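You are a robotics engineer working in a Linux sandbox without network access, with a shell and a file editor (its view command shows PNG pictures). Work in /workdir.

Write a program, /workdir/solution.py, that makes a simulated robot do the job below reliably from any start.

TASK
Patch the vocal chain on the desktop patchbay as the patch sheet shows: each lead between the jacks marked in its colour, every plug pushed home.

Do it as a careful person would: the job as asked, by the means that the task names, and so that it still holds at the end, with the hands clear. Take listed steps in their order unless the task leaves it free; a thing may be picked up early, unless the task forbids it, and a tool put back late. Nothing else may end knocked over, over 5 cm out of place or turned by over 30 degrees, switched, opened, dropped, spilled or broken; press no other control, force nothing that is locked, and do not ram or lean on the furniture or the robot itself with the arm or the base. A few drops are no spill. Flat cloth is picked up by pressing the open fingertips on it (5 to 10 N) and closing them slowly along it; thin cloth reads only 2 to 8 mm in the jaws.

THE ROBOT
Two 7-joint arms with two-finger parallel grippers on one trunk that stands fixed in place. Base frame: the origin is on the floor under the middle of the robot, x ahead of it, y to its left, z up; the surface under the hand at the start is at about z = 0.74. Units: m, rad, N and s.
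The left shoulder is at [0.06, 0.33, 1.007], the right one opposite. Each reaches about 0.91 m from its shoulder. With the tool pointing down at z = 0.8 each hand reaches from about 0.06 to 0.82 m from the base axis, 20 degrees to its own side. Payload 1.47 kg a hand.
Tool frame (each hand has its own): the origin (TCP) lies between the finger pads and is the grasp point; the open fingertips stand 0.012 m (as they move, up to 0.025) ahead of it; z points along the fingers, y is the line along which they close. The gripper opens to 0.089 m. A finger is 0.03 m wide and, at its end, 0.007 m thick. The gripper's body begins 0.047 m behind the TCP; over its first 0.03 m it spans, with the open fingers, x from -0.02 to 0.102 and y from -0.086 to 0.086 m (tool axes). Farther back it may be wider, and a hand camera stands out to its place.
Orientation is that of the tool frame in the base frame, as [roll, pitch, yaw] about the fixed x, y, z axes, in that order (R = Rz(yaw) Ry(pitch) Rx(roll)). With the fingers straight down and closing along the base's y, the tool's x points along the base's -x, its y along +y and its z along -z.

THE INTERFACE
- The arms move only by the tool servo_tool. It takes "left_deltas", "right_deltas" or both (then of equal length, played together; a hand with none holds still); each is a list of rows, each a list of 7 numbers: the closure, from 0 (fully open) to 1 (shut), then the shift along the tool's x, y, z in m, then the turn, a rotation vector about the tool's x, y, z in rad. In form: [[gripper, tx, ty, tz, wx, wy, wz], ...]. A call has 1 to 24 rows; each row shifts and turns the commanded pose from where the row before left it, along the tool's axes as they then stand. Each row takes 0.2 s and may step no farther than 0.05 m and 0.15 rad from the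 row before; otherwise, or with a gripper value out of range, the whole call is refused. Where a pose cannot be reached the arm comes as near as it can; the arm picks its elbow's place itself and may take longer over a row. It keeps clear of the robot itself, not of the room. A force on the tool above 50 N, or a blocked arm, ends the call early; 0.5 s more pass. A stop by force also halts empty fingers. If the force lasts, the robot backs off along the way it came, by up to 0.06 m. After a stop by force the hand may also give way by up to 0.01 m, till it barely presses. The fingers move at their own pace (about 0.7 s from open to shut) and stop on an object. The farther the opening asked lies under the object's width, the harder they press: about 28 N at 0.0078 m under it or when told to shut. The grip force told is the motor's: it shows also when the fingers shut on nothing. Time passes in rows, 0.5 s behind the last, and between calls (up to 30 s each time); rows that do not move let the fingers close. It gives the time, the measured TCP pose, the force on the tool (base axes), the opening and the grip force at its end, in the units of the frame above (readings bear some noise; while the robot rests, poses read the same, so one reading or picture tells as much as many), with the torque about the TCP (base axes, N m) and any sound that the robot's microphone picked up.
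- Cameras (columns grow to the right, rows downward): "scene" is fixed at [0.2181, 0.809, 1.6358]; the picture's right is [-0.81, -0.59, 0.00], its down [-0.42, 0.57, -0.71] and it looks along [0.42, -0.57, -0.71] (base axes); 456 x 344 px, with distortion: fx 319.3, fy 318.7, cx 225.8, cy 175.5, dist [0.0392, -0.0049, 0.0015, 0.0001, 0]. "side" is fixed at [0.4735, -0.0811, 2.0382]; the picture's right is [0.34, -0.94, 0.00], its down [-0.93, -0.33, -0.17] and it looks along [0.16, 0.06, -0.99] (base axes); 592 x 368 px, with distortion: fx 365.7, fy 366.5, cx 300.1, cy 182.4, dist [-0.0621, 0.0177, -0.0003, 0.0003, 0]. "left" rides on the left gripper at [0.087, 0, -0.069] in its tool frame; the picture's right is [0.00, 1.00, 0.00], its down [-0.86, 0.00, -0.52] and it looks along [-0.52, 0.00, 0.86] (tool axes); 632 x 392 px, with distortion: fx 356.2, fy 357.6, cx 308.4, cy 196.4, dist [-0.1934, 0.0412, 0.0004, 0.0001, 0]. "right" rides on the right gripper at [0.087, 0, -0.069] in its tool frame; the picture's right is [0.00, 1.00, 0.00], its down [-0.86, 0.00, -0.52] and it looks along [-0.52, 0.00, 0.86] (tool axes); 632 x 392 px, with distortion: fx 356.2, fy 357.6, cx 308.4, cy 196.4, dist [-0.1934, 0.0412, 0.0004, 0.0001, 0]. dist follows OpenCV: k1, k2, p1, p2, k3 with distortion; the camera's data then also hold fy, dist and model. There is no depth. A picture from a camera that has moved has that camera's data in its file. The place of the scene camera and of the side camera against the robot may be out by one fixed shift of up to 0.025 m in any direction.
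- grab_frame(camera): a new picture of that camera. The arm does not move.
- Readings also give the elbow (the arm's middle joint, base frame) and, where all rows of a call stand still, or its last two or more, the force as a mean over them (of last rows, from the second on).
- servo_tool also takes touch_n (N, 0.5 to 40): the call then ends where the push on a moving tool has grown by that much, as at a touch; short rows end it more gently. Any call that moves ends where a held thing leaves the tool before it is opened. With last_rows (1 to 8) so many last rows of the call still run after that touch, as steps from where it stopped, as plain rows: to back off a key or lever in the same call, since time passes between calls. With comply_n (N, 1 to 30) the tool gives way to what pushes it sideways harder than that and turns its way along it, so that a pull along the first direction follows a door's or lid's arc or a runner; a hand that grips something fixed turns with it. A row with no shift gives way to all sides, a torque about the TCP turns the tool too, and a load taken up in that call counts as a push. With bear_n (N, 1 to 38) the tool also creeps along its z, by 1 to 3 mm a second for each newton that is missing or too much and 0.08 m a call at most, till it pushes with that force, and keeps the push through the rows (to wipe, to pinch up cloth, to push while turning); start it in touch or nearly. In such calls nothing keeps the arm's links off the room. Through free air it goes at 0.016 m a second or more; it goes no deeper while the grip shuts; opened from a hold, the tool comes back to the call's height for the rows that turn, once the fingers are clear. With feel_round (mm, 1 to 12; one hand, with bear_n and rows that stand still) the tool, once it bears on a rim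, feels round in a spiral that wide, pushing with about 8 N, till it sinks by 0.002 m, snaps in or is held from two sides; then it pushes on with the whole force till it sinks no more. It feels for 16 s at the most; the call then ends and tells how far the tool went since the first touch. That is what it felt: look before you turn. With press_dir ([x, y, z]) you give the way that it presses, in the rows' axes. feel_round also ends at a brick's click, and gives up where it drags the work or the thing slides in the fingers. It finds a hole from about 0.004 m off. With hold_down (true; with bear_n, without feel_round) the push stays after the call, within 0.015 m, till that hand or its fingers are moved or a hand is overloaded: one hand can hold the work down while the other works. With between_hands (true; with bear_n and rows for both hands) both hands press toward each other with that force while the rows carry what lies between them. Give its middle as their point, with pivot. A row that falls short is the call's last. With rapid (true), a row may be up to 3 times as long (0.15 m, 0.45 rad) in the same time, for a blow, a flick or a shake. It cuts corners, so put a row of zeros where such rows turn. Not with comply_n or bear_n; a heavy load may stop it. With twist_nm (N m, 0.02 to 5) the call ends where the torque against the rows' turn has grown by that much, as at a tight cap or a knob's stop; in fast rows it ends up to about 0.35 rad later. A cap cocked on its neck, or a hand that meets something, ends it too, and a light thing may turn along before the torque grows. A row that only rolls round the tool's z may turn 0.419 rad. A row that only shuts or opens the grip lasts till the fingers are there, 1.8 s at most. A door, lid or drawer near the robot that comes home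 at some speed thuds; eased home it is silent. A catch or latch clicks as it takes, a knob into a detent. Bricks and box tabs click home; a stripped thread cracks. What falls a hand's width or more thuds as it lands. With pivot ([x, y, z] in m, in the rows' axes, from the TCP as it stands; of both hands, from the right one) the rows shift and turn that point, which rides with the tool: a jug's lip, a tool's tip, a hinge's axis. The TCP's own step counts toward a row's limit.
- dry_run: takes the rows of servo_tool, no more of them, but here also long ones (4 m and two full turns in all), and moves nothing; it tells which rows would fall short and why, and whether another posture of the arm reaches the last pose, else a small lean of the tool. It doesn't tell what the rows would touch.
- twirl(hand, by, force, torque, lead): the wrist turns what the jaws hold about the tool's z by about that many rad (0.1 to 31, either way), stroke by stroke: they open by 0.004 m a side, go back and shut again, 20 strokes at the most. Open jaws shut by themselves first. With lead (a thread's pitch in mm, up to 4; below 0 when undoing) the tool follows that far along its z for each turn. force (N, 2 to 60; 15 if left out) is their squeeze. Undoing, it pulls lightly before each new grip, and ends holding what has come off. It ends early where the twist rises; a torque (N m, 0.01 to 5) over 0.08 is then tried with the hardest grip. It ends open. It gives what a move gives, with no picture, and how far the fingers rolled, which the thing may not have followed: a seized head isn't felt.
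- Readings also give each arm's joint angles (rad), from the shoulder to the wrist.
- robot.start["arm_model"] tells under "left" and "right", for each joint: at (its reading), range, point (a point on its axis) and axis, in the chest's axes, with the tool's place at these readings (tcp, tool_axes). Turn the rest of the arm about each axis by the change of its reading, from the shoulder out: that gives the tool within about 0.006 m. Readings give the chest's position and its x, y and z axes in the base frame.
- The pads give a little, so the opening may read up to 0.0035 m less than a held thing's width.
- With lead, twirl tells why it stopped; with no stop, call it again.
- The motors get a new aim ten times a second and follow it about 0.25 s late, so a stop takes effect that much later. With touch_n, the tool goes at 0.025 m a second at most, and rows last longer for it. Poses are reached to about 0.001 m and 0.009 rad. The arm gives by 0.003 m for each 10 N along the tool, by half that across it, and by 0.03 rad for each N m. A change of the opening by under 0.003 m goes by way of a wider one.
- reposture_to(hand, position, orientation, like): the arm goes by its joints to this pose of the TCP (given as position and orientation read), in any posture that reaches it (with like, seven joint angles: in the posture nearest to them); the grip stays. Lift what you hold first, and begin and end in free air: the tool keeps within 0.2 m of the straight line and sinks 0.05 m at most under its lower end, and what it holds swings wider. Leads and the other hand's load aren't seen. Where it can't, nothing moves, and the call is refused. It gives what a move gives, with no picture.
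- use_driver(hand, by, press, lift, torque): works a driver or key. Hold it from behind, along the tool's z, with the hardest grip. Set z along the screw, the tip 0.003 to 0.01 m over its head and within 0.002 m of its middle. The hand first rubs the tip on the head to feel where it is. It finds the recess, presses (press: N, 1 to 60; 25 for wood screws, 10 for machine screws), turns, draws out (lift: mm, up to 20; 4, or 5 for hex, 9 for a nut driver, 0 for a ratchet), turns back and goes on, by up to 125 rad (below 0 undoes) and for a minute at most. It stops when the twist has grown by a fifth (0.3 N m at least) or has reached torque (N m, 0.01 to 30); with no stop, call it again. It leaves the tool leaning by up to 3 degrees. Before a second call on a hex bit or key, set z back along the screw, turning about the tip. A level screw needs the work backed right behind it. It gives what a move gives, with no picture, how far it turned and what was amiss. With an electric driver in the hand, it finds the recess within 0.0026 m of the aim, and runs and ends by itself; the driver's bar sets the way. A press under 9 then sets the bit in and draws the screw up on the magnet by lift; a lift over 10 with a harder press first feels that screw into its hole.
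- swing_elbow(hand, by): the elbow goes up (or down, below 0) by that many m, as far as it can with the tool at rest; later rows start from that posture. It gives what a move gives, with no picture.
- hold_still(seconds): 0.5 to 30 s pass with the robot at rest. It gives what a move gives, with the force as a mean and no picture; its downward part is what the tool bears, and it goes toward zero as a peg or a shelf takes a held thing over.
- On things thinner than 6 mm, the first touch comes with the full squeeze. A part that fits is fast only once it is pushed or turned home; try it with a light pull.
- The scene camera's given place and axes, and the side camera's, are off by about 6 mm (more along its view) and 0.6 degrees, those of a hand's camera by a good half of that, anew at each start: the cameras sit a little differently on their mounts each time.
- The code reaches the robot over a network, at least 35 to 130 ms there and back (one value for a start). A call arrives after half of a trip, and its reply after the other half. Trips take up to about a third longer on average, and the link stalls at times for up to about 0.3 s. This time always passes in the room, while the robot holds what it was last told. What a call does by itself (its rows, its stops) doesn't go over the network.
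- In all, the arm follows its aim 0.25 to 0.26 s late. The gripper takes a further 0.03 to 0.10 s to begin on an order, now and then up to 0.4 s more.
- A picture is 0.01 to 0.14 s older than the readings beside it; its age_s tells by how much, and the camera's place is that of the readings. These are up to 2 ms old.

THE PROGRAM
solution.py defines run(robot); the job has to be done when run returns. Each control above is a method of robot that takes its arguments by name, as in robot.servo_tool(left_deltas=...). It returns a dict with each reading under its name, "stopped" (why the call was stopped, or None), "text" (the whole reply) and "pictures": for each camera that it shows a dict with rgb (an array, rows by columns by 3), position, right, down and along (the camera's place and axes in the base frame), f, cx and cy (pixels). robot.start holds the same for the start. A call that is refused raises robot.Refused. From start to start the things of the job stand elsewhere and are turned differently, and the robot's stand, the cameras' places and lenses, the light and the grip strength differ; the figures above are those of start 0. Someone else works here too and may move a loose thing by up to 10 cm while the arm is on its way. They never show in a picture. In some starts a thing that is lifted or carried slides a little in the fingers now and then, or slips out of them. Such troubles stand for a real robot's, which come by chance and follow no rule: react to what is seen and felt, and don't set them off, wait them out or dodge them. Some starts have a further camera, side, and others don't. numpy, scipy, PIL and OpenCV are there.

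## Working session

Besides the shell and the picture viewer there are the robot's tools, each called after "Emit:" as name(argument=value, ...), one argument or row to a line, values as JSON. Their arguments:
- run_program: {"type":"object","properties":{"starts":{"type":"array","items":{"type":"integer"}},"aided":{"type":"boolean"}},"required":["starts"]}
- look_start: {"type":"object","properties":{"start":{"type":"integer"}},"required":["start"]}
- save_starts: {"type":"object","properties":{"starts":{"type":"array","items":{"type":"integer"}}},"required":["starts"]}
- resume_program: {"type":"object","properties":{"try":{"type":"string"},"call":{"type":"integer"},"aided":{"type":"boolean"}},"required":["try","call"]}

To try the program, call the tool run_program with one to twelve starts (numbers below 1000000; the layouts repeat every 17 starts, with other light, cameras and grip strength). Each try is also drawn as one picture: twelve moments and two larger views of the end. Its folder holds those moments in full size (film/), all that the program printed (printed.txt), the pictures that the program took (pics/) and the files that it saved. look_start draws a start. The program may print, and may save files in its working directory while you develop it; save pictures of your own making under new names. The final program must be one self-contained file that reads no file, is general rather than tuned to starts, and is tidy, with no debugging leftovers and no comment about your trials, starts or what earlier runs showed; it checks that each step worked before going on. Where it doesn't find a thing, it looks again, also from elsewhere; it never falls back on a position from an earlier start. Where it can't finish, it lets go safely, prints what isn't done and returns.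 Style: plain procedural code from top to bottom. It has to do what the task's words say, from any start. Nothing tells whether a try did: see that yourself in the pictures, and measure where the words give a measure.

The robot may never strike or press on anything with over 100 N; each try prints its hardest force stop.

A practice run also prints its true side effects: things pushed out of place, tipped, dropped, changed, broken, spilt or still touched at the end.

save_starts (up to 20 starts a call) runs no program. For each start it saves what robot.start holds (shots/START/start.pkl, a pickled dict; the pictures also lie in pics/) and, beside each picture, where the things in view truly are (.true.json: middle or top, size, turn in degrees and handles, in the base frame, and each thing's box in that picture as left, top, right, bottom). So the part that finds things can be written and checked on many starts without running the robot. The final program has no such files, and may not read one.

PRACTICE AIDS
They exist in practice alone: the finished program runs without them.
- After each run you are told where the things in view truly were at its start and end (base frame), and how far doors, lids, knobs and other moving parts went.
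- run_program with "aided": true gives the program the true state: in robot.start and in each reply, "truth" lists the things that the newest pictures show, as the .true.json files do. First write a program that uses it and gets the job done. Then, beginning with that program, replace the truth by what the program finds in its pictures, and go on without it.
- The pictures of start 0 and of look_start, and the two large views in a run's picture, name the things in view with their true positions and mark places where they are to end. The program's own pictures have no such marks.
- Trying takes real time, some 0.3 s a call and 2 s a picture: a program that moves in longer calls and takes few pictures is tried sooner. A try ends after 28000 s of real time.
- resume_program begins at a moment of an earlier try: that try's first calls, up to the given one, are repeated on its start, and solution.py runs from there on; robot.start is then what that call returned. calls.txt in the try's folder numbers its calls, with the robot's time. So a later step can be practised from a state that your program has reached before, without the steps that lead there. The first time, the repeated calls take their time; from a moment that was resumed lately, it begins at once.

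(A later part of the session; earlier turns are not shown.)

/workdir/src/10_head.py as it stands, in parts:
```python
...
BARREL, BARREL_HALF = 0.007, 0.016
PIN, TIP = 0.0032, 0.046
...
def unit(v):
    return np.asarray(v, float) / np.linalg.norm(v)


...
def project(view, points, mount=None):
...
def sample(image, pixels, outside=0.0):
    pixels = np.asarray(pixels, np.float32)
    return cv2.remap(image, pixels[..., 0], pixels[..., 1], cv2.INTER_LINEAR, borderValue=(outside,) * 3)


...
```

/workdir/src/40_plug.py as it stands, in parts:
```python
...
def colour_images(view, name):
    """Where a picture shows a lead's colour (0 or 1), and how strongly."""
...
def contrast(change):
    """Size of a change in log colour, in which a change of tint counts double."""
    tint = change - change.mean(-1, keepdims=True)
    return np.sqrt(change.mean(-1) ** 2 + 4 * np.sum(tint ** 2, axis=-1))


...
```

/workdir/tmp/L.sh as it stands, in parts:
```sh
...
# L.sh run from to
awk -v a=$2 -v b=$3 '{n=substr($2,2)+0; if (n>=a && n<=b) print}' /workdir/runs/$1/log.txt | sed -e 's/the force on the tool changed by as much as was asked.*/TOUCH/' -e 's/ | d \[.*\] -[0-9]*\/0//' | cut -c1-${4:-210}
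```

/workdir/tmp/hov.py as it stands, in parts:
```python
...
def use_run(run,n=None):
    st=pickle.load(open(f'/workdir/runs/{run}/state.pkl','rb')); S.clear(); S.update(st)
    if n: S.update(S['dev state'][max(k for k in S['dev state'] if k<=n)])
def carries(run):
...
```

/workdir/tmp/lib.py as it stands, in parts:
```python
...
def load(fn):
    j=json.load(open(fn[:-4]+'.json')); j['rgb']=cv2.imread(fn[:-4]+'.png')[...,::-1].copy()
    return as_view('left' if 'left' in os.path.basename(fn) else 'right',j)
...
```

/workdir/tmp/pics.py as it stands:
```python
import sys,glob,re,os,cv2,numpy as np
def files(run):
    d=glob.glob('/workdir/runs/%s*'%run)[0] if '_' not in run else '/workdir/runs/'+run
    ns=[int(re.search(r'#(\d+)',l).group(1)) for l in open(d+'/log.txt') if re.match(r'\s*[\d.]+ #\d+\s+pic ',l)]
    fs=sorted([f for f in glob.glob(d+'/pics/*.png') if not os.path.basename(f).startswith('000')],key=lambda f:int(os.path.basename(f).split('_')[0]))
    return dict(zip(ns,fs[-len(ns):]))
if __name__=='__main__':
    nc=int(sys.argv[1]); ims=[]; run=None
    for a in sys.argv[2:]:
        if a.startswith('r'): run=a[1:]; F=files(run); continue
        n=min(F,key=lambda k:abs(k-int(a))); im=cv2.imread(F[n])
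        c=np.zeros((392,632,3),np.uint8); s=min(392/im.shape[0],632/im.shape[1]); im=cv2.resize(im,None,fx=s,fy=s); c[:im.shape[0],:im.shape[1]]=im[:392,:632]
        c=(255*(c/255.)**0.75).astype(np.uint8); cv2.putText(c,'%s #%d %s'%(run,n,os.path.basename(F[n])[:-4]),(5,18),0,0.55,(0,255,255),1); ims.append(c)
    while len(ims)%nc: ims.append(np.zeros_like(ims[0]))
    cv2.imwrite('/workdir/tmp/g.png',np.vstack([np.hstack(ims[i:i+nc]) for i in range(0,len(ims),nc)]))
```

View /workdir/tmp/g.png

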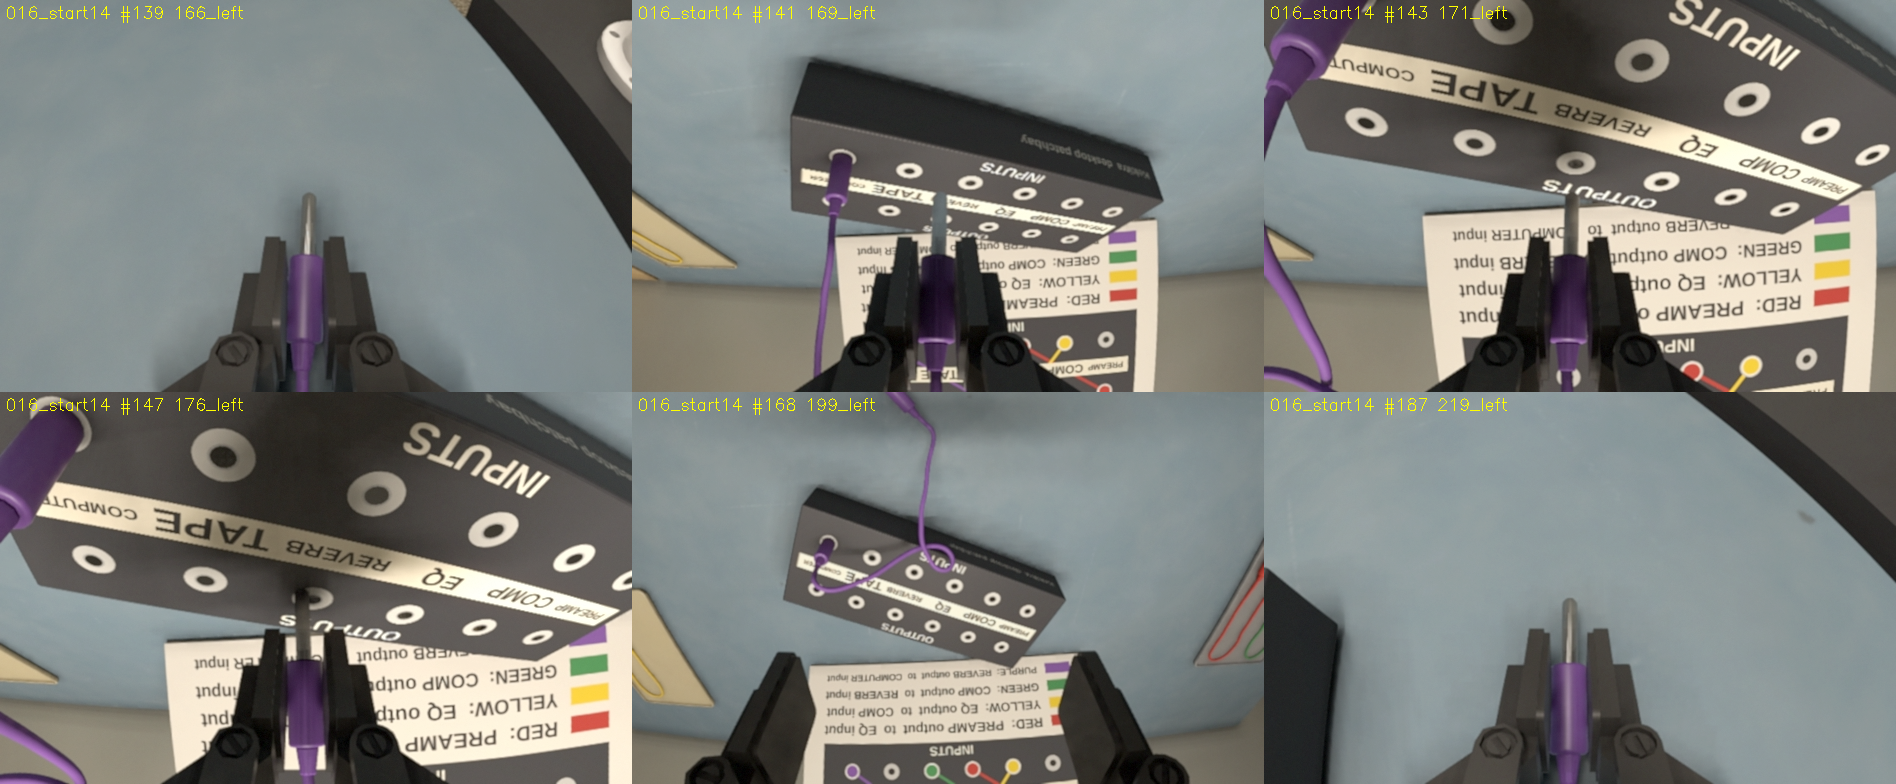

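```bash
cd /workdir; python tmp/pics.py 3 r016_start14 456 462 467 857 1312 1320 2>&1 | tail -3
```

```text
(no output)
```

View /workdir/tmp/g.png

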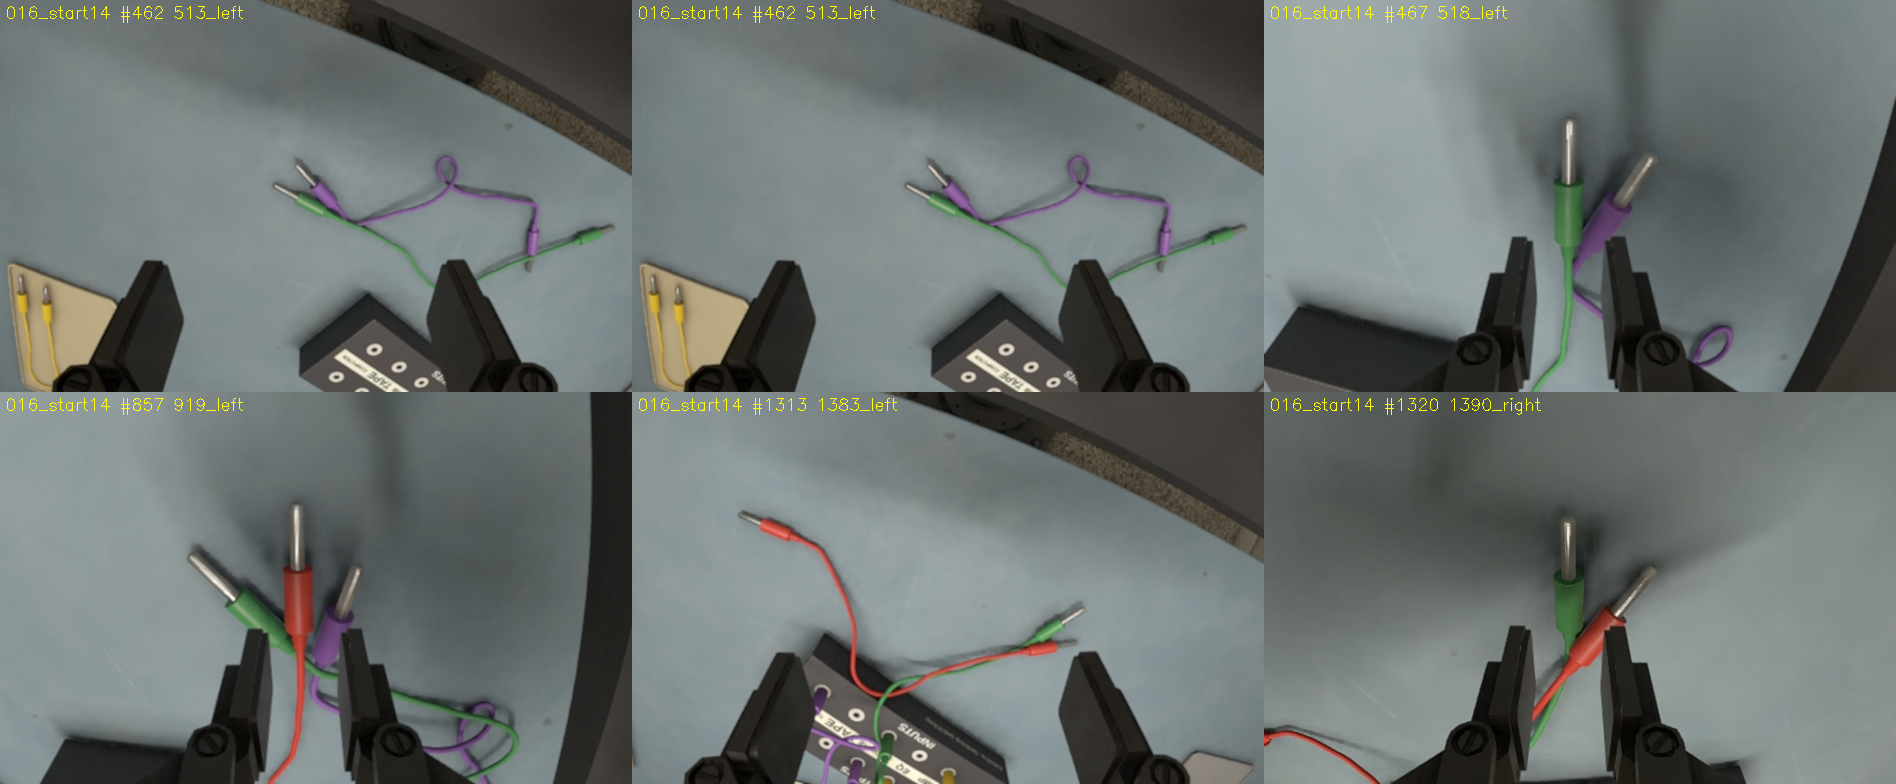

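```bash
cd /workdir; cat tmp/second.py; for s in 10 9 1 15 16; do echo start $s; grep -E "> insert|< plan_take|> move_plug" runs/016_start$s/log.txt | sed -e 's/, (\[.*\]))$//' | cut -c1-130; done
```

```text
import sys,re,cv2,numpy as np
sys.path.insert(0,'/workdir/tmp'); from pics import files
rows=[]
for run in sys.argv[1:]:
    F=files(run); L=open(f'/workdir/runs/{run}/log.txt').read().split('\n'); last=None; got={}; fin=None; insp=False
    for l in L:
        m=re.match(r'\s*[\d.]+ #(\d+)\s+(.*)',l)
        if not m: continue
        if m.group(2).startswith('pic '):
            last=int(m.group(1))
            if insp and fin is None: fin=last
        if '> inspect_plugs' in l: insp=True
        e=re.match(r'> enter \((\w+), (\w+), \(output',m.group(2))
        if e and e.group(2) not in got: got[e.group(2)]=(last,e.group(1))
    tiles=[]
    for n,h in list(got.values())[:4]+[(fin,'')]:
        im=cv2.imread(F[n]) if n else np.zeros((392,632,3),np.uint8); im=(255*(im/255.)**0.75).astype(np.uint8)
        if not h: im=cv2.resize(im[30:330,70:554],(632,392))
        im=cv2.resize(im,(400,248),interpolation=cv2.INTER_AREA); cv2.putText(im,'%s #%s %s'%(run[9:],n,h),(5,240),0,0.5,(0,255,255),1); tiles.append(im)
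    while len(tiles)<5: tiles.insert(-1,0*tiles[0])
    rows.append(np.hstack(tiles))
cv2.imwrite('/workdir/tmp/g.png',np.vstack(rows))
start 10
 115.4 #83    < plan_take (right, False, None) cpu 0.2
 130.1 #96    > insert (right, purple, (input, 6)
 164.8 #120    < plan_take (right, False, ([0.46 -0.0989 0.747], 2.094)) cpu 0.2
 173.4 #128    > move_plug (right, purple, [0.4976 -0.1183 0.7471], 2.899, [0.46 -0.0989 0.747], 2.094)
 185.4 #137    > insert (right, purple, (output, 4)
 268.6 #187    < plan_take (left, False, None) cpu 0.2
 284.4 #199    > insert (left, green, (input, 4)
 321.4 #224    < plan_take (left, False, ([0.38 -0.0689 0.747], -2.094)) cpu 0.2
 329.7 #232    > move_plug (left, green, [0.4016 0.0302 0.7554], -3.001, [0.38 -0.0689 0.747], -2.094)
 341.2 #241    > insert (left, green, (output, 2)
 415.4 #285    < plan_take (right, False, None) cpu 0.2
 428.8 #296    > insert (right, yellow, (input, 2)
 465.2 #322    < plan_take (left, False, ([0.4 -0.0673 0.747], -1.833)) cpu 0.3
 478.1 #332    > move_plug (left, yellow, [0.41 -0.004 0.7537], -2.685, [0.4 -0.0673 0.747], -1.833)
 489.8 #341    > insert (left, yellow, (output, 3)
 800.1 #531    < plan_take (left, False, None) cpu 0.2
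 814.5 #544    > insert (left, red, (input, 3)
 851.3 #570    < plan_take (right, False, ([0.36 0.1404 0.747], 2.094)) cpu 0.2
 865.7 #581    > move_plug (right, red, [0.3766 0.1403 0.7496], 2.767, [0.36 0.1404 0.747], 2.094)
 877.5 #590    > insert (right, red, (output, 1)
start 9
 118.4 #81    < plan_take (right, False, None) cpu 0.2
 133.8 #94    > insert (right, purple, (input, 6)
 183.2 #128    < plan_take (left, False, ([0.42 -0.259 0.747], -2.094)) cpu 0.2
 191.3 #135    > move_plug (left, purple, [0.4924 -0.2175 0.747], 2.919, [0.42 -0.259 0.747], -2.094)
 204.7 #144    > insert (left, purple, (output, 4)
 293.9 #193    < plan_take (left, False, None) cpu 0.1
 314.0 #206    > insert (left, green, (input, 4)
 351.4 #231    < plan_take (right, False, ([0.5 0.0622 0.747], 1.571)) cpu 0.2
 367.6 #240    > move_plug (right, green, [0.4897 -0.0001 0.7552], 2.824, [0.5 0.0622 0.747], 1.571)
 380.2 #249    > insert (right, green, (output, 2)
 465.5 #301    < plan_take (right, False, None) cpu 0.2
 485.0 #316    > insert (right, yellow, (input, 2)
 520.7 #340    < plan_take (left, False, ([0.46 -0.1202 0.747], -2.094)) cpu 0.2
 536.0 #349    > move_plug (left, yellow, [0.4846 -0.0572 0.7556], -3.05, [0.46 -0.1202 0.747], -2.094)
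 548.1 #358    > insert (left, yellow, (output, 3)
 657.8 #424    < plan_take (left, False, None) cpu 0.2
 678.9 #439    > insert (left, red, (input, 3)
 713.0 #462    < plan_take (right, False, ([0.5 0.1187 0.747], 1.571)) cpu 0.3
 729.0 #473    > move_plug (right, red, [0.4719 0.0392 0.7489], 3, [0.5 0.1187 0.747], 1.571)
 757.4 #493    < plan_take (right, False, ([0.48 0.1747 0.747], 1.833)) cpu 0.3
 771.6 #504    > move_plug (right, red, [0.5058 0.1334 0.7486], 2.293, [0.48 0.1747 0.747], 1.833)
 782.3 #512    > insert (right, red, (output, 1)
start 1
 119.1 #83    < plan_take (right, False, None) cpu 0.2
 133.6 #96    > insert (right, purple, (input, 6)
 169.1 #121    < plan_take (left, False, ([0.42 -0.218 0.747], -1.833)) cpu 0.3
 182.6 #132    > move_plug (left, purple, [0.4763 -0.1392 0.7483], 3.135, [0.42 -0.218 0.747], -1.833)
 195.8 #140    > insert (left, purple, (output, 4)
 275.9 #186    < plan_take (left, False, None) cpu 0.2
 294.1 #200    > insert (left, green, (input, 4)
 327.2 #221    < plan_take (left, False, ([0.4 -0.0119 0.747], -2.094)) cpu 0.2
 336.3 #229    > move_plug (left, green, [0.421 0.0465 0.7547], -3.02, [0.4 -0.0119 0.747], -2.094)
 359.7 #247    < plan_take (left, False, ([0.4 -0.0237 0.747], -2.094)) cpu 0.2
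 368.3 #255    > move_plug (left, green, [0.4072 -0.0051 0.7491], -2.372, [0.4 -0.0237 0.747], -2.094)
 379.0 #264    > insert (left, green, (output, 2)
 468.4 #322    < plan_take (right, False, None) cpu 0.2
 486.7 #337    > insert (right, yellow, (input, 2)
 521.9 #362    < plan_take (left, False, ([0.4 -0.0268 0.747], -2.094)) cpu 0.2
 536.7 #372    > move_plug (left, yellow, [0.4245 0.0147 0.7543], -2.785, [0.4 -0.0268 0.747], -2.094)
 547.9 #381    > insert (left, yellow, (output, 3)
 645.4 #442    < plan_take (left, False, None) cpu 0.2
 659.8 #455    > insert (left, red, (input, 3)
 693.4 #477    < plan_take (right, False, ([0.42 0.1955 0.747], 1.833)) cpu 0.2
 710.0 #488    > move_plug (right, red, [0.3767 0.1152 0.7491], 3.116, [0.42 0.1955 0.747], 1.833)
 737.8 #508    < plan_take (right, False, ([0.42 0.2519 0.747], 1.833)) cpu 0.3
 752.0 #519    > move_plug (right, red, [0.4184 0.2116 0.7497], 2.484, [0.42 0.2519 0.747], 1.833)
 763.5 #528    > insert (right, red, (output, 1)
start 15
 120.1 #80    < plan_take (right, False, None) cpu 0.1
 135.6 #93    > insert (right, purple, (input, 6)
 170.4 #116    < plan_take (left, False, ([0.4 -0.2632 0.747], -2.094)) cpu 0.2
 187.3 #127    > move_plug (left, purple, [0.4771 -0.1835 0.7473], 3.004, [0.4 -0.2632 0.747], -2.094)
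 199.7 #135    > insert (left, purple, (output, 4)
 312.5 #192    < plan_take (left, False, None) cpu 0.2
 331.9 #207    > insert (left, green, (input, 4)
 369.4 #231    < plan_take (right, False, ([0.5 0.1389 0.747], 1.571)) cpu 0.3
 385.5 #241    > move_plug (right, green, [0.4851 0.036 0.7533], 2.931, [0.5 0.1389 0.747], 1.571)
 399.1 #250    > insert (right, green, (output, 2)
 481.9 #299    < plan_take (right, False, None) cpu 0.2
 500.6 #313    > insert (right, yellow, (input, 2)
 538.9 #340    < plan_take (left, False, ([0.46 -0.0549 0.747], -2.094)) cpu 0.2
 553.4 #351    > move_plug (left, yellow, [0.4918 -0.0118 0.7558], -3.097, [0.46 -0.0549 0.747], -2.094)
 565.0 #360    > insert (left, yellow, (output, 3)
 649.8 #412    < plan_take (left, False, None) cpu 0.2
 670.4 #426    > insert (left, red, (input, 3)
 707.7 #451    < plan_take (right, False, ([0.5 0.1306 0.747], 1.571)) cpu 0.3
 723.2 #460    > move_plug (right, red, [0.4574 0.0504 0.7491], 3.077, [0.5 0.1306 0.747], 1.571)
 738.3 #469    > insert (right, red, (output, 1)
start 16
 116.8 #82    < plan_take (right, False, None) cpu 0.2
 131.9 #95    > insert (right, purple, (input, 6)
 169.7 #120    < plan_take (left, False, ([0.36 -0.2803 0.747], -2.094)) cpu 0.4
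 185.4 #131    > move_plug (left, purple, [0.4394 -0.2408 0.7471], 2.87, [0.36 -0.2803 0.747], -2.094)
 197.7 #139    > insert (left, purple, (output, 4)
 286.6 #190    < plan_take (left, False, None) cpu 0.2
 306.6 #205    > insert (left, green, (input, 4)
 343.3 #229    < plan_take (right, False, ([0.4 0.0606 0.747], 1.833)) cpu 0.3
 358.5 #239    > move_plug (right, green, [0.42 -0.0207 0.7568], 2.765, [0.4 0.0606 0.747], 1.833)
 370.3 #248    > insert (right, green, (output, 2)
 455.5 #300    < plan_take (right, False, None) cpu 0.2
 475.7 #314    > insert (right, yellow, (input, 2)
 514.2 #340    < plan_take (right, False, ([0.4 -0.0164 0.747], 1.833)) cpu 0.3
 522.6 #348    > move_plug (right, yellow, [0.4334 -0.0358 0.7543], 2.816, [0.4 -0.0164 0.747], 1.833)
 535.2 #357    > insert (right, yellow, (output, 3)
 621.6 #409    < plan_take (left, False, None) cpu 0.2
 641.9 #424    > insert (left, red, (input, 3)
 678.9 #449    < plan_take (left, False, ([0.4 -0.0206 0.747], -2.094)) cpu 0.2
 688.0 #457    > move_plug (left, red, [0.416 0.0384 0.7496], 3.098, [0.4 -0.0206 0.747], -2.094)
 700.5 #466    > insert (left, red, (output, 1)
```

```bash
cd /workdir; python tmp/second.py 016_start10 016_start9 016_start1 016_start15 016_start16 2>&1 | tail -3
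```

```text
(no output)
```

View /workdir/tmp/g.png

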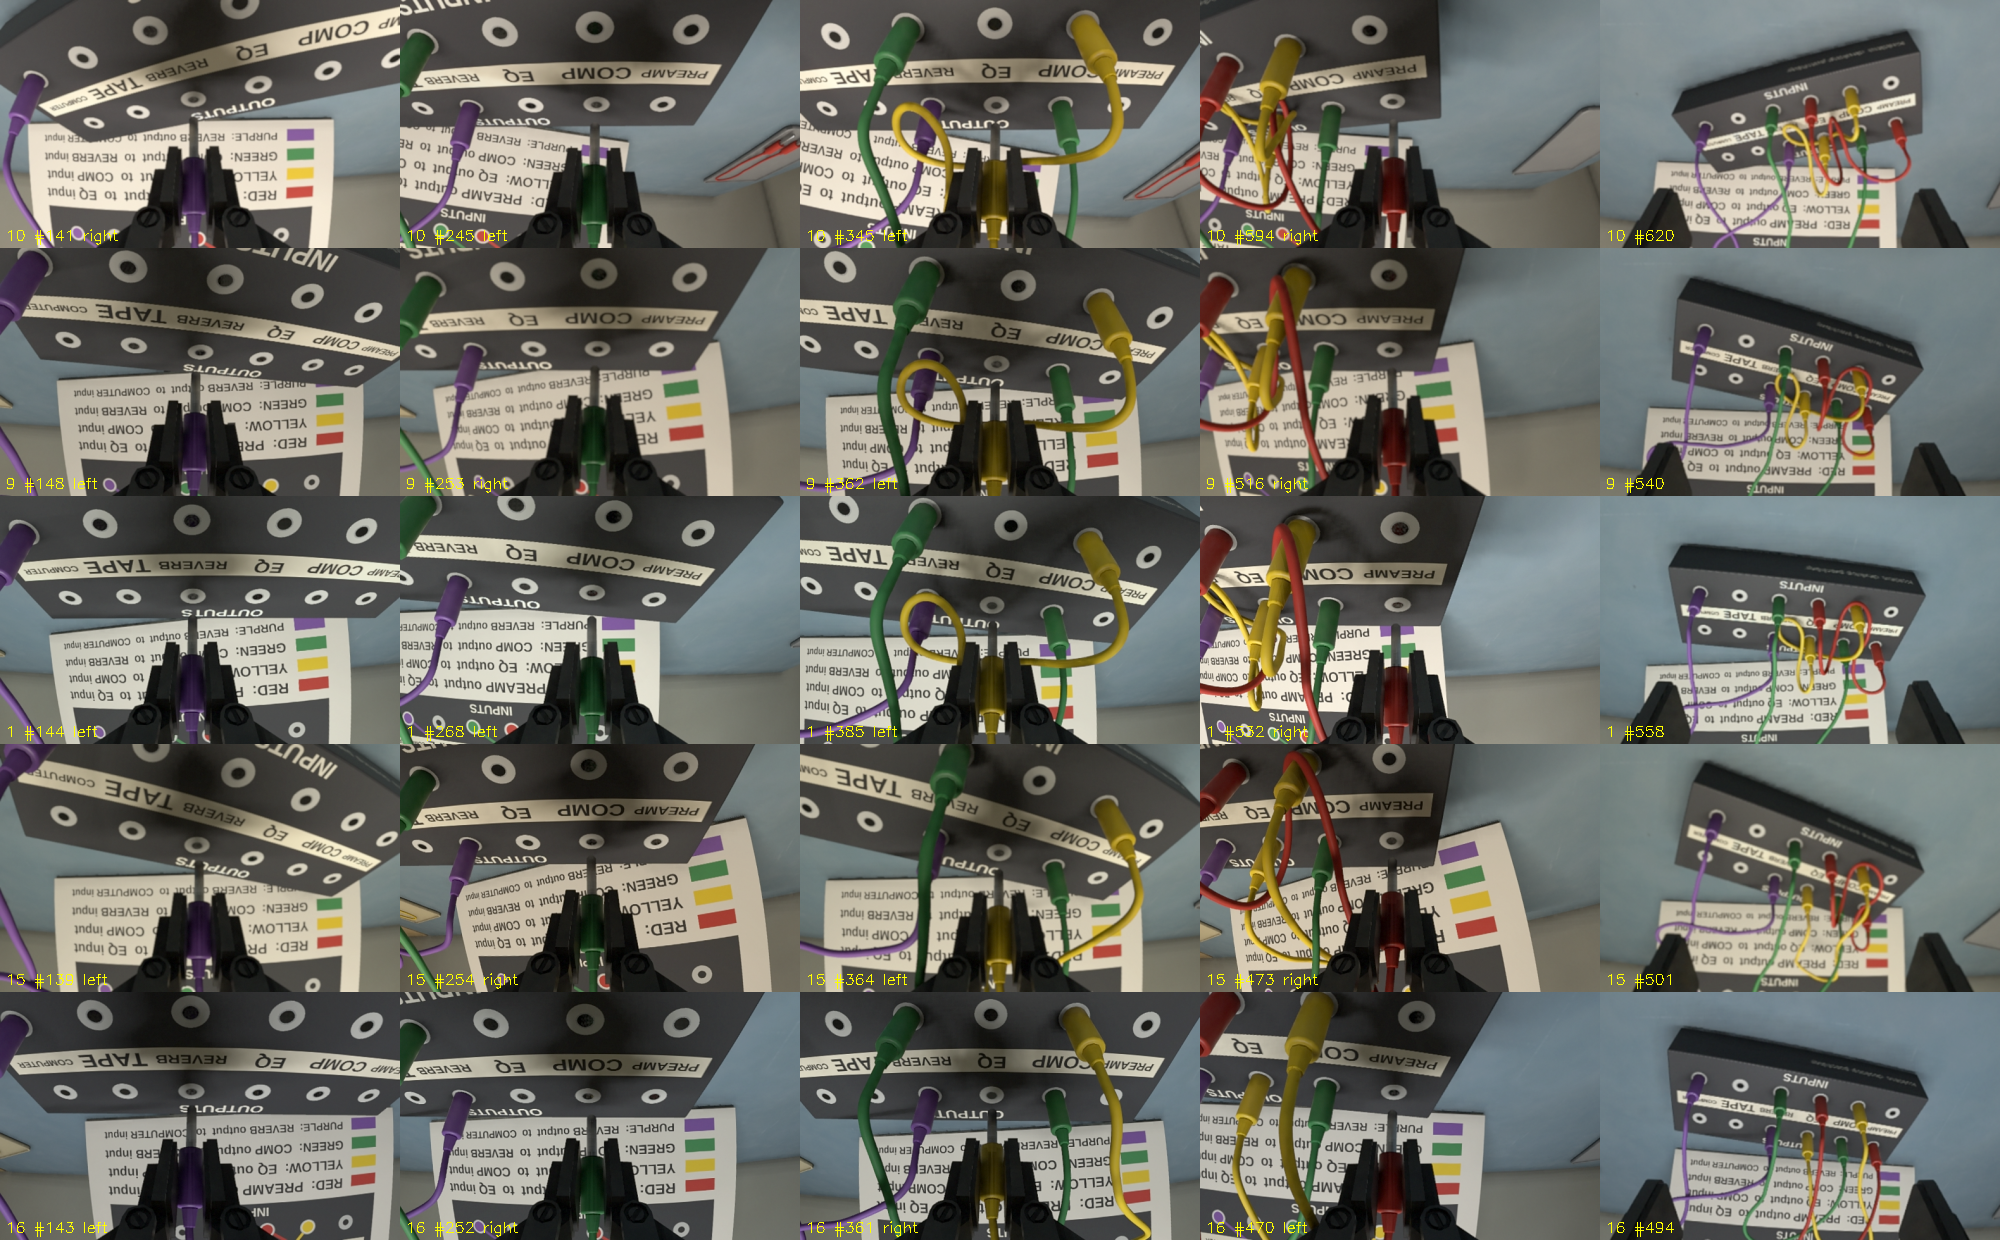

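```bash
cd /workdir; cat tmp/lib.py; cat tmp/hov.py; cat tmp/pics.py
```

```text
import glob,pickle,json,time,sys,os
src=''.join(open(f).read() for f in sorted(glob.glob('/workdir/src/[0-9]*.py')))
exec(compile(src,'solution','exec'))
def load(fn):
    j=json.load(open(fn[:-4]+'.json')); j['rgb']=cv2.imread(fn[:-4]+'.png')[...,::-1].copy()
    return as_view('left' if 'left' in os.path.basename(fn) else 'right',j)
STARTS=[0,5,7,9,10,13,14,16]
def survey(s):
    L=pickle.load(open(f'/workdir/runs/007_start{s}/log.pkl','rb'))
    for l in L: l['view']=as_view(l['hand'],l['cam'])
    return L
def reset():
    S.update(mount={h:np.zeros(6) for h in HANDS},panel=0.794)
def use_sheet(hand,r):
    S.setdefault('white',{})[hand]=r['white']; S['sheet']=r
    S['colours']={n:np.mean(list(m.values()),0) for n,m in r['marks'].items()}
def draw_plug(im,v,c,a,k=1,col=(0,255,255)):
    o=camera_pose(v)[0]; sp=np.vstack([body_outline(a@unit(c-o)),pin_outline(a@unit(c+TIP*a-o))])[:,:3]
    for p in project(v,plug_points(v,c,a,sp)): cv2.circle(im,tuple(np.round(((p+0.5)*k-0.5)*8).astype(int)),8,col,-1,cv2.LINE_AA,3)
def show(v,k=1): return cv2.resize(np.ascontiguousarray((255*(v['rgb']/255)**0.75).astype(np.uint8)[...,::-1]),None,fx=k,fy=k,interpolation=cv2.INTER_CUBIC)
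exec(open('/workdir/tmp/lib.py').read())
import re
sys.path.insert(0,'/workdir/tmp'); from pics import files
def vec(s): return np.array([float(x) for x in s.split()])
def use_run(run,n=None):
    st=pickle.load(open(f'/workdir/runs/{run}/state.pkl','rb')); S.clear(); S.update(st)
    if n: S.update(S['dev state'][max(k for k in S['dev state'] if k<=n)])
def carries(run):
    F=files(run); out=[]; cur=None
    for l in open(f'/workdir/runs/{run}/log.txt'):
        n=int(re.search(r'#(\d+)',l).group(1)) if '#' in l else 0
        m=re.search(r'> insert \((\w+), (\w+), \((\w+), (\d)\), \(\[(.*?)\], \[(.*?)\]',l)
        if m: cur=dict(run=run,hand=m.group(1),name=m.group(2),jack=(m.group(3),int(m.group(4))),held=(vec(m.group(5)),unit(vec(m.group(6)))),take=n,pics=[]); out.append(cur)
        elif cur and ' pic ' in l: cur['pics'].append(n)
        elif '< insert' in l or '! insert' in l: cur=None
    for c in out: c['F']=F
    return out
RUNS=['013_start0','013_start14','013_start3','013_start9']
if __name__=='__main__':
    tiles=[]
    for run in RUNS[:1]+RUNS[3:]:
        use_run(run)
        for c in carries(run)[::2]:
            for n in [c['take']]+c['pics'][:2]:
                v=load(c['F'][n]); o,R=v['tool']; im=show(v,3); im=(255*(im/255)**0.7).astype(np.uint8)
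                draw_plug(im,v,o+R@c['held'][0],R@c['held'][1],3)
                tiles.append(im[3*155:3*392,3*285:3*335])
    cv2.imwrite('/workdir/tmp/g.png',np.vstack([np.hstack(tiles[:12]),np.hstack(tiles[12:24])]))
import sys,glob,re,os,cv2,numpy as np
def files(run):
    d=glob.glob('/workdir/runs/%s*'%run)[0] if '_' not in run else '/workdir/runs/'+run
    ns=[int(re.search(r'#(\d+)',l).group(1)) for l in open(d+'/log.txt') if re.match(r'\s*[\d.]+ #\d+\s+pic ',l)]
    fs=sorted([f for f in glob.glob(d+'/pics/*.png') if not os.path.basename(f).startswith('000')],key=lambda f:int(os.path.basename(f).split('_')[0]))
    return dict(zip(ns,fs[-len(ns):]))
if __name__=='__main__':
    nc=int(sys.argv[1]); ims=[]; run=None
    for a in sys.argv[2:]:
        if a.startswith('r'): run=a[1:]; F=files(run); continue
        n=min(F,key=lambda k:abs(k-int(a))); im=cv2.imread(F[n])
        c=np.zeros((392,632,3),np.uint8); s=min(392/im.shape[0],632/im.shape[1]); im=cv2.resize(im,None,fx=s,fy=s); c[:im.shape[0],:im.shape[1]]=im[:392,:632]
        c=(255*(c/255.)**0.75).astype(np.uint8); cv2.putText(c,'%s #%d %s'%(run,n,os.path.basename(F[n])[:-4]),(5,18),0,0.55,(0,255,255),1); ims.append(c)
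    while len(ims)%nc: ims.append(np.zeros_like(ims[0]))
    cv2.imwrite('/workdir/tmp/g.png',np.vstack([np.hstack(ims[i:i+nc]) for i in range(0,len(ims),nc)]))
```

```bash
cd /workdir; cat > tmp/skew.py <<'EOF'
exec(open('/workdir/tmp/hov.py').read().split("if __name__")[0])
def lateral(v,name,held):
    o,R=v['tool']; c=held[0]*[1,0,1]; a=unit(held[1]*[1,0,1])
    shades=np.log(v['soft']+8); ys=np.arange(-0.004,0.004,0.0001)
    def prof(stations,r,img,signed):
        out=0
        for k in (-1,1):
            p=c+np.array(stations)[None,:,None]*a+(ys[:,None,None]+k*r)*np.array([0,1,0])
            px=project(v,o+p@R.T)
            d=sample(img,px-[k*1.2,0])-sample(img,px+[k*1.2,0])
            out=out+(np.tanh(d/0.4) if signed else np.tanh(contrast(d)/0.4)).mean(1)
        return out
    col=colour_images(v,name)[1]/(v['soft'].mean(2)+8)
    r=[]
    for st,rr,img,sg in ((np.linspace(-0.014,-0.006,5),BARREL,col,1),(np.linspace(0.006,0.014,5),BARREL,col,1),(np.linspace(0.03,0.042,7),PIN,shades,0)):
        p=prof(st,rr,img,sg); r.append((ys[np.argmax(p)]*1000,p.max()))
    return r
for run in ['016_start%d'%s for s in (1,9,10,14,15,16)]:
    use_run(run)
    for c in carries(run)[:9]:
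        h=c['held']; s='%-12s %-5s %-6s take tip %5.1f c %4.1f |'%(run,c['hand'],c['name'],1000*(h[0]+0.036*h[1])[1],1000*h[0][1])
        for n in [c['take']]+c['pics'][:2]:
            r=lateral(load(c['F'][n]),c['name'],h); s+=' %4.1f %4.1f %4.1f(%.1f) |'%(r[0][0],r[1][0],r[2][0],r[2][1])
        print(s)
EOF
python tmp/skew.py
```

```text
016_start1   right purple take tip   0.1 c  0.1 | -1.0 -0.4 -0.0(1.3) | -0.6  0.5  0.3(1.5) |  0.7  0.6  0.3(1.5) |
016_start1   left  purple take tip   0.2 c -0.2 |  0.5  0.4  0.3(1.0) |  0.8 -0.5 -0.1(1.3) |  0.9  0.7  0.3(1.9) |
016_start1   left  green  take tip   0.0 c -0.1 |  0.7  0.4 -0.0(1.2) |  0.7  0.7 -0.3(1.4) |  0.6 -0.8 -0.3(1.4) |
016_start1   left  green  take tip  -0.2 c -0.1 |  0.9  0.5 -0.3(1.2) |  0.9 -0.8 -0.4(1.4) |  1.0 -0.9 -0.3(1.9) |
016_start1   right yellow take tip  -0.7 c  0.0 | -1.9 -0.8 -0.7(1.2) | -0.4 -0.6 -0.4(1.5) | -0.4 -0.6 -0.2(1.4) |
016_start1   left  yellow take tip   0.4 c -0.1 |  0.1  0.9  0.3(1.0) | -0.0  0.1  0.1(1.4) |  1.0  0.9  0.2(1.7) |
016_start1   left  red    take tip  -0.1 c -0.1 |  0.8  0.4 -0.2(1.0) |  0.8  0.5 -0.5(1.4) |  0.8  0.5 -0.5(1.3) |
016_start1   right red    take tip  -0.5 c  0.0 | -1.4 -1.0 -0.3(1.1) | -0.4 -0.6 -0.1(1.4) | -0.6 -0.7 -0.2(1.9) |
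016_start9   right purple take tip  -0.3 c  0.2 |  0.1 -0.5 -0.4(0.9) |  0.5 -0.9 -0.2(1.2) |  0.2 -0.9 -0.2(1.5) |
016_start9   left  purple take tip   1.1 c  0.1 | -0.0  1.1  1.1(1.0) |  0.1 -0.2  0.9(1.3) |  0.1 -0.4  0.7(1.6) |
016_start9   left  green  take tip   0.1 c  0.1 |  0.3 -0.7  0.2(0.9) | -0.4 -0.9 -0.3(1.5) |  2.0 -0.9 -0.2(1.6) |
016_start9   right green  take tip   0.4 c  0.1 |  0.1 -0.4  0.5(1.0) |  0.5  0.9  0.7(1.2) | -0.3  1.5  0.7(1.8) |
016_start9   right yellow take tip  -0.2 c  0.2 | -0.0 -1.0 -0.2(1.0) |  0.1 -0.8 -0.0(1.3) |  0.1 -0.7  0.3(1.4) |
016_start9   left  yellow take tip   0.5 c  0.0 | -1.2  1.4  0.6(0.8) |  2.0  0.1  0.4(1.4) |  2.1  1.8  0.4(1.8) |
016_start9   left  red    take tip   0.1 c  0.1 |  0.3 -0.8  0.3(0.9) | -0.1 -0.8 -0.2(1.5) | -0.2  0.9  0.1(1.5) |
016_start9   right red    take tip  -1.2 c  0.3 |  1.1 -0.8 -1.3(0.9) | -0.2 -0.8 -1.1(1.3) |  0.4 -1.1 -0.9(1.8) |
016_start10  right purple take tip  -0.5 c  0.0 | -0.2 -0.8 -0.5(1.1) |  0.1 -0.7 -0.4(1.3) |  0.9  0.8 -0.1(1.5) |
016_start10  right purple take tip  -0.5 c  0.1 | -0.0 -0.8 -0.6(1.1) | -0.1 -0.5 -0.3(1.3) | -0.1 -1.1 -0.1(1.8) |
016_start10  left  green  take tip   0.4 c  0.2 |  0.7  0.7  0.5(1.0) | -0.3  0.7  0.3(1.5) | -0.7  0.8  0.3(1.4) |
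016_start10  left  green  take tip   0.1 c  0.1 |  0.7  0.5  2.6(1.0) | -0.5 -0.5  0.1(1.4) |  1.1 -0.6  0.1(1.6) |
016_start10  right yellow take tip  -1.1 c -0.1 | -0.1 -1.2 -1.1(1.0) |  0.1  0.9 -0.0(1.4) |  0.2  0.9 -0.0(1.5) |
016_start10  left  yellow take tip   0.7 c  0.2 |  0.3  0.8  0.7(1.0) | -0.0  0.6  0.4(1.4) |  0.2 -0.6  0.5(1.6) |
016_start10  left  red    take tip  -0.0 c  0.2 |  0.9  0.7  0.2(1.0) |  0.4 -1.1 -0.1(1.5) | -0.0  0.8  0.1(1.5) |
016_start10  right red    take tip  -0.9 c  0.0 |  0.2 -0.7 -0.9(0.9) | -0.2 -0.8 -0.1(1.2) | -0.2 -1.1 -0.1(1.5) |
016_start14  right purple take tip   0.4 c  0.5 |  0.7  0.4  0.3(1.2) |  0.3 -0.4  0.5(1.5) |  0.9  0.1  0.5(1.4) |
016_start14  left  purple take tip   1.7 c  0.3 |  0.5  1.3  2.0(0.9) |  0.5  1.7  1.5(1.2) |  0.7  1.6  1.3(1.5) |
016_start14  left  purple take tip  -0.2 c  0.4 |  0.5  0.6  2.0(1.2) |  1.7  1.4 -0.1(1.3) |
016_start14  right yellow take tip   0.2 c  0.5 |  0.4 -0.3 -0.0(1.2) |  0.1  0.9  0.3(1.5) |  0.3  1.0  0.2(1.4) |
016_start14  right yellow take tip   0.1 c  0.4 |  0.4 -0.5 -0.1(0.9) |  0.1  0.8 -0.2(1.4) |  0.1 -0.6  0.3(1.7) |
016_start14  left  purple take tip  -0.3 c  0.4 |  0.4  0.6 -0.3(1.1) | -0.0 -0.4 -0.3(1.2) | -0.3 -0.6 -0.3(1.3) |
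016_start14  right purple take tip  -0.1 c  0.3 |  0.4  0.3 -0.2(1.1) |  0.2 -0.1 -0.1(1.3) |  1.0  0.5  0.1(1.2) |
016_start14  left  purple take tip  -0.5 c  0.3 |  0.5  0.4 -0.5(1.0) | -0.0 -0.3 -0.7(1.5) |  0.2  1.5 -0.5(1.6) |
016_start14  left  green  take tip   1.0 c  0.4 |  0.6  1.1  1.1(0.8) |  1.3  0.9  0.5(1.6) | -1.5  1.3  0.8(1.6) |
016_start15  right purple take tip  -0.1 c  0.4 |  0.6  0.3 -0.1(1.3) |  0.9 -0.4  0.1(1.6) |  0.9  0.7  0.1(1.6) |
016_start15  left  purple take tip   0.7 c  0.2 |  0.2 -0.3  0.8(1.0) | -0.1 -0.2  0.5(1.2) | -1.0 -0.6  0.5(1.8) |
016_start15  left  green  take tip   0.6 c  0.1 |  0.1  0.9  0.8(1.1) | -0.4 -0.7  0.4(1.4) | -0.7 -0.8  0.3(1.3) |
016_start15  right green  take tip  -0.8 c  0.4 |  0.9 -0.7 -0.9(1.4) |  0.1 -0.7 -0.8(1.6) | -0.1  1.0 -0.7(1.8) |
016_start15  right yellow take tip   0.1 c  0.5 |  0.3  0.6 -0.1(1.3) |  0.1  0.8  0.3(1.5) |  0.1  0.9  0.2(1.7) |
016_start15  left  yellow take tip   0.4 c  0.0 |  0.1  1.5  0.4(1.1) | -0.0 -0.6  0.4(1.4) |  0.1 -0.8  0.2(1.8) |
016_start15  left  red    take tip   1.0 c  0.1 | -0.4  0.9  1.1(1.1) |  0.4 -0.6  0.6(1.4) | -0.7 -0.7  0.4(1.4) |
016_start15  right red    take tip  -0.3 c  0.4 |  0.7  0.5 -0.4(1.3) |  0.8  0.8 -0.1(1.5) | -0.2  1.1 -0.0(1.7) |
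016_start16  right purple take tip   0.5 c  0.4 |  0.5  0.6  0.4(1.2) |  1.3  0.8  0.6(1.5) |  1.2  0.8  0.4(1.5) |
016_start16  left  purple take tip   0.9 c  0.2 |  0.8  0.6  0.9(1.1) |  0.3  0.6  0.7(1.3) |  1.0 -0.3  0.5(1.8) |
016_start16  left  green  take tip   0.4 c  0.2 |  1.0  0.6  0.4(1.2) |  1.3  0.7 -0.0(1.5) | -0.4 -0.5 -0.0(1.7) |
016_start16  right green  take tip  -0.7 c  0.3 |  1.2  0.3 -0.8(1.2) |  1.3 -0.7 -0.7(1.4) |  1.3 -0.6 -0.5(1.8) |
016_start16  right yellow take tip   0.4 c  0.5 |  0.4 -1.5  0.2(1.2) |  1.0  0.7  0.4(1.5) |  1.4  0.9  0.5(1.6) |
016_start16  right yellow take tip  -0.4 c  0.4 |  0.4 -1.1 -0.5(1.2) |  0.8  0.7 -0.3(1.5) |  1.3  0.9 -0.2(1.7) |
016_start16  left  red    take tip   0.8 c  0.2 |  1.1  0.6  0.9(1.2) |  0.9  0.6  0.3(1.5) |  1.1  0.7  0.4(1.5) |
016_start16  left  red    take tip   1.2 c  0.2 |  1.1  0.8  1.3(1.1) |  0.1  1.0  0.9(1.5) |  1.3  1.3  0.8(1.8) |
```

```bash
cd /workdir; for r in runs/013_* runs/016_*; do echo $r; awk '/> enter/{e=1; printf "   %s %s %s ", $2,$5,$6} e&&/touch_n.: 5/{match($0,/F \[[^]]*\]/); printf "%s %s ", substr($0,RSTART,RLENGTH), ($0~/stopped/?"TOUCH":"")} e&&/bear_n/{printf "SPIRAL "} e&&/touch_n.: 12/{match($0,/F \[[^]]*\]/); printf "%s %s ", substr($0,RSTART,RLENGTH), ($0~/stopped/?"T12":"")} /< enter/{printf "depth %s\n",$5; e=0} e&&/pic/&&p{ } /> (insert|advance|let_go)/{if(e)print "MISS"; e=0}' $r/log.txt; done 2>&1 | cut -c1-170
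```

```text
runs/013_start0
runs/013_start14
runs/013_start3
runs/013_start9
runs/016_start1
   #100 (right, purple, F [-3.0, -0.3, 1.0]  F [-2.2, -0.7, 1.0] T12 depth 0.0121
   #144 (left, purple, F [1.1, -0.1, -0.2]  F [-2.4, 1.1, 5.7]  depth 0.01776
   #204 (left, green, F [0.8, 2.7, 1.7]  F [-2.4, 6.0, 8.6]  depth 0.01839
   #268 (left, green, F [0.8, 1.0, 0.5] TOUCH SPIRAL F [-0.1, 1.6, 1.7]  depth 0.01994
   #341 (right, yellow, F [-1.9, -2.5, 1.2]  F [-4.2, -3.5, 7.3]  depth 0.01681
   #385 (left, yellow, F [0.3, 2.7, 2.2]  F [-3.7, 4.7, 9.7]  depth 0.01771
   #459 (left, red, F [0.4, 0.7, 0.3]  F [-0.6, 3.2, 6.4]  depth 0.01879
   #532 (right, red, F [-0.3, -1.5, -0.2]  F [-2.4, -4.6, 5.1]  depth 0.01512
runs/016_start10
   #100 (right, purple, F [-0.5, 2.0, 0.3]  F [-3.4, -1.4, 9.5]  depth 0.0181
   #141 (right, purple, F [0.6, -0.4, 0.9] TOUCH SPIRAL F [0.4, -0.7, 5.3]  depth 0.01903
   #203 (left, green, F [-1.5, -1.4, -0.5]  F [-2.8, 0.2, 7.5]  depth 0.01797
   #245 (left, green, F [-2.7, 2.0, 0.7]  F [-4.3, 1.4, 7.4]  depth 0.01817
   #300 (right, yellow, F [1.8, -1.3, 1.6]  F [-1.3, -4.1, 9.8]  depth 0.01694
   #345 (left, yellow, F [-1.2, 1.9, 0.4] TOUCH SPIRAL F [-1.1, 2.6, 5.5]  depth 0.01922
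   #548 (left, red, F [-0.5, 1.3, 1.2] TOUCH SPIRAL F [0.0, 2.7, 5.0]  depth 0.01955
   #594 (right, red, F [2.0, -0.7, 0.1]  F [-2.1, -4.8, 7.4]  depth 0.0166
runs/016_start14
   #99 (right, purple, F [0.9, -0.1, -0.3]  F [-0.9, -2.9, 9.1]  depth 0.01872
   #143 (left, purple, F [0.5, 0.4, 1.2] TOUCH SPIRAL    #152 (left, purple, F [-0.4, 0.1, -0.3] TOUCH SPIRAL MISS
   #770 (right, yellow, F [1.2, -0.2, 0.2]  F [-0.6, -3.1, 7.4]  depth 0.01765
   #813 (right, yellow, F [2.5, 0.4, 0.4]  F [1.3, -1.5, 4.1]  depth 0.01842
   #1101 (left, purple, F [0.2, 0.3, 0.2] TOUCH SPIRAL MISS
   #1203 (right, purple, F [1.1, -2.4, 0.5]  F [-1.5, -3.6, 7.7]  depth 0.01787
   #1248 (left, purple, F [3.3, -0.4, 0.7]  F [-1.9, 0.7, 7.5]  depth 0.01711
   #1291 (left, green, F [-0.4, 0.8, -1.0]  F [-2.9, 3.3, 7.1]  depth 0.01864
   #1818 (right, green, F [-2.5, -3.1, 1.0]  F [-4.6, -5.3, 7.9]  depth 0.0168
   #1874 (right, green, F [3.1, 0.1, 0.6]  F [1.2, 0.4, 6.0]  depth 0.0187
   #1933 (right, green, F [-1.4, 0.2, 0.0]  F [-2.3, -4.3, 8.4]  depth 0.01742
   #1979 (left, green, F [2.7, -0.1, 1.7]  F [-0.8, 1.1, 7.6]  depth 0.01849
runs/016_start15
   #97 (right, purple, F [0.6, -0.9, 0.2]  F [-4.7, -2.6, 8.3]  depth 0.01815
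   #139 (left, purple, F [0.0, 0.0, 0.9] TOUCH SPIRAL    #147 (left, purple, F [-0.1, 0.7, 0.5]  F [-2.5, 1.2, 6.1]  depth 0.01678
   #211 (left, green, F [-1.2, -1.5, 0.5]  F [-2.5, -0.1, 6.2]  depth 0.0168
   #254 (right, green, F [-0.2, 1.4, -0.9]  F [-3.2, -0.6, 6.3]  depth 0.01706
   #317 (right, yellow, F [-1.5, 2.7, -0.9]  F [-5.2, -1.0, 6.6]  depth 0.01736
   #364 (left, yellow, F [-0.1, -2.7, 0.5]  F [-6.6, 0.3, 8.9]  depth 0.01736
   #430 (left, red, F [1.2, 2.0, 0.2]  F [-2.7, 3.6, 6.8]  depth 0.01779
   #473 (right, red, F [-1.7, 0.4, 0.7]  F [-3.8, -1.3, 6.9]  depth 0.0151
runs/016_start16
   #99 (right, purple, F [0.1, -0.8, 0.4]  F [-0.9, -0.3, -0.4] T12 depth 0.01873
   #143 (left, purple, F [0.4, 1.9, 0.4]  F [-4.4, 6.5, 8.2]  depth 0.01736
   #209 (left, green, F [-1.1, 0.4, 0.7]  F [-2.7, 1.6, 6.2]  depth 0.01751
   #252 (right, green, F [0.1, -0.7, 0.7] TOUCH SPIRAL F [-0.4, -1.5, 6.4]  depth 0.01786
   #318 (right, yellow, F [-0.8, 0.6, 1.7]  F [-5.2, -3.0, 10.5]  depth 0.01865
   #361 (right, yellow, F [-0.5, -2.2, 1.5]  F [-6.1, -3.0, 8.8]  depth 0.01664
   #428 (left, red, F [-2.1, 0.9, 1.0]  F [-3.4, 2.1, 7.7]  depth 0.01724
   #470 (left, red, F [0.3, 0.0, 0.7] TOUCH SPIRAL F [-0.9, 2.6, 5.2]  depth 0.01812
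runs/016_start9
   #98 (right, purple, F [1.2, 2.0, 1.3]  F [-0.3, 0.9, 0.4] T12 depth 0.01684
   #148 (left, purple, F [1.6, -1.5, 0.3]  F [-1.0, 1.1, 4.8]  depth 0.01804
   #210 (left, green, F [-1.8, 1.8, -0.2]  F [-3.5, 3.2, 5.3]  depth 0.01772
   #253 (right, green, F [1.5, -2.4, 0.1]  F [-4.0, -4.3, 7.3]  depth 0.01656
   #320 (right, yellow, F [-1.9, 1.3, 1.6]  F [-1.6, 1.2, -0.6] T12 depth 0.01178
   #362 (left, yellow, F [-2.4, 2.1, 2.4]  F [-0.7, 0.2, 1.6] T12 depth 0.0118
   #443 (left, red, F [1.5, 2.3, 0.9]  F [-1.3, 2.6, 7.2]  depth 0.01797
   #516 (right, red, F [0.1, 0.3, -0.7]  F [-1.1, 0.7, 5.2]  depth 0.01735
```

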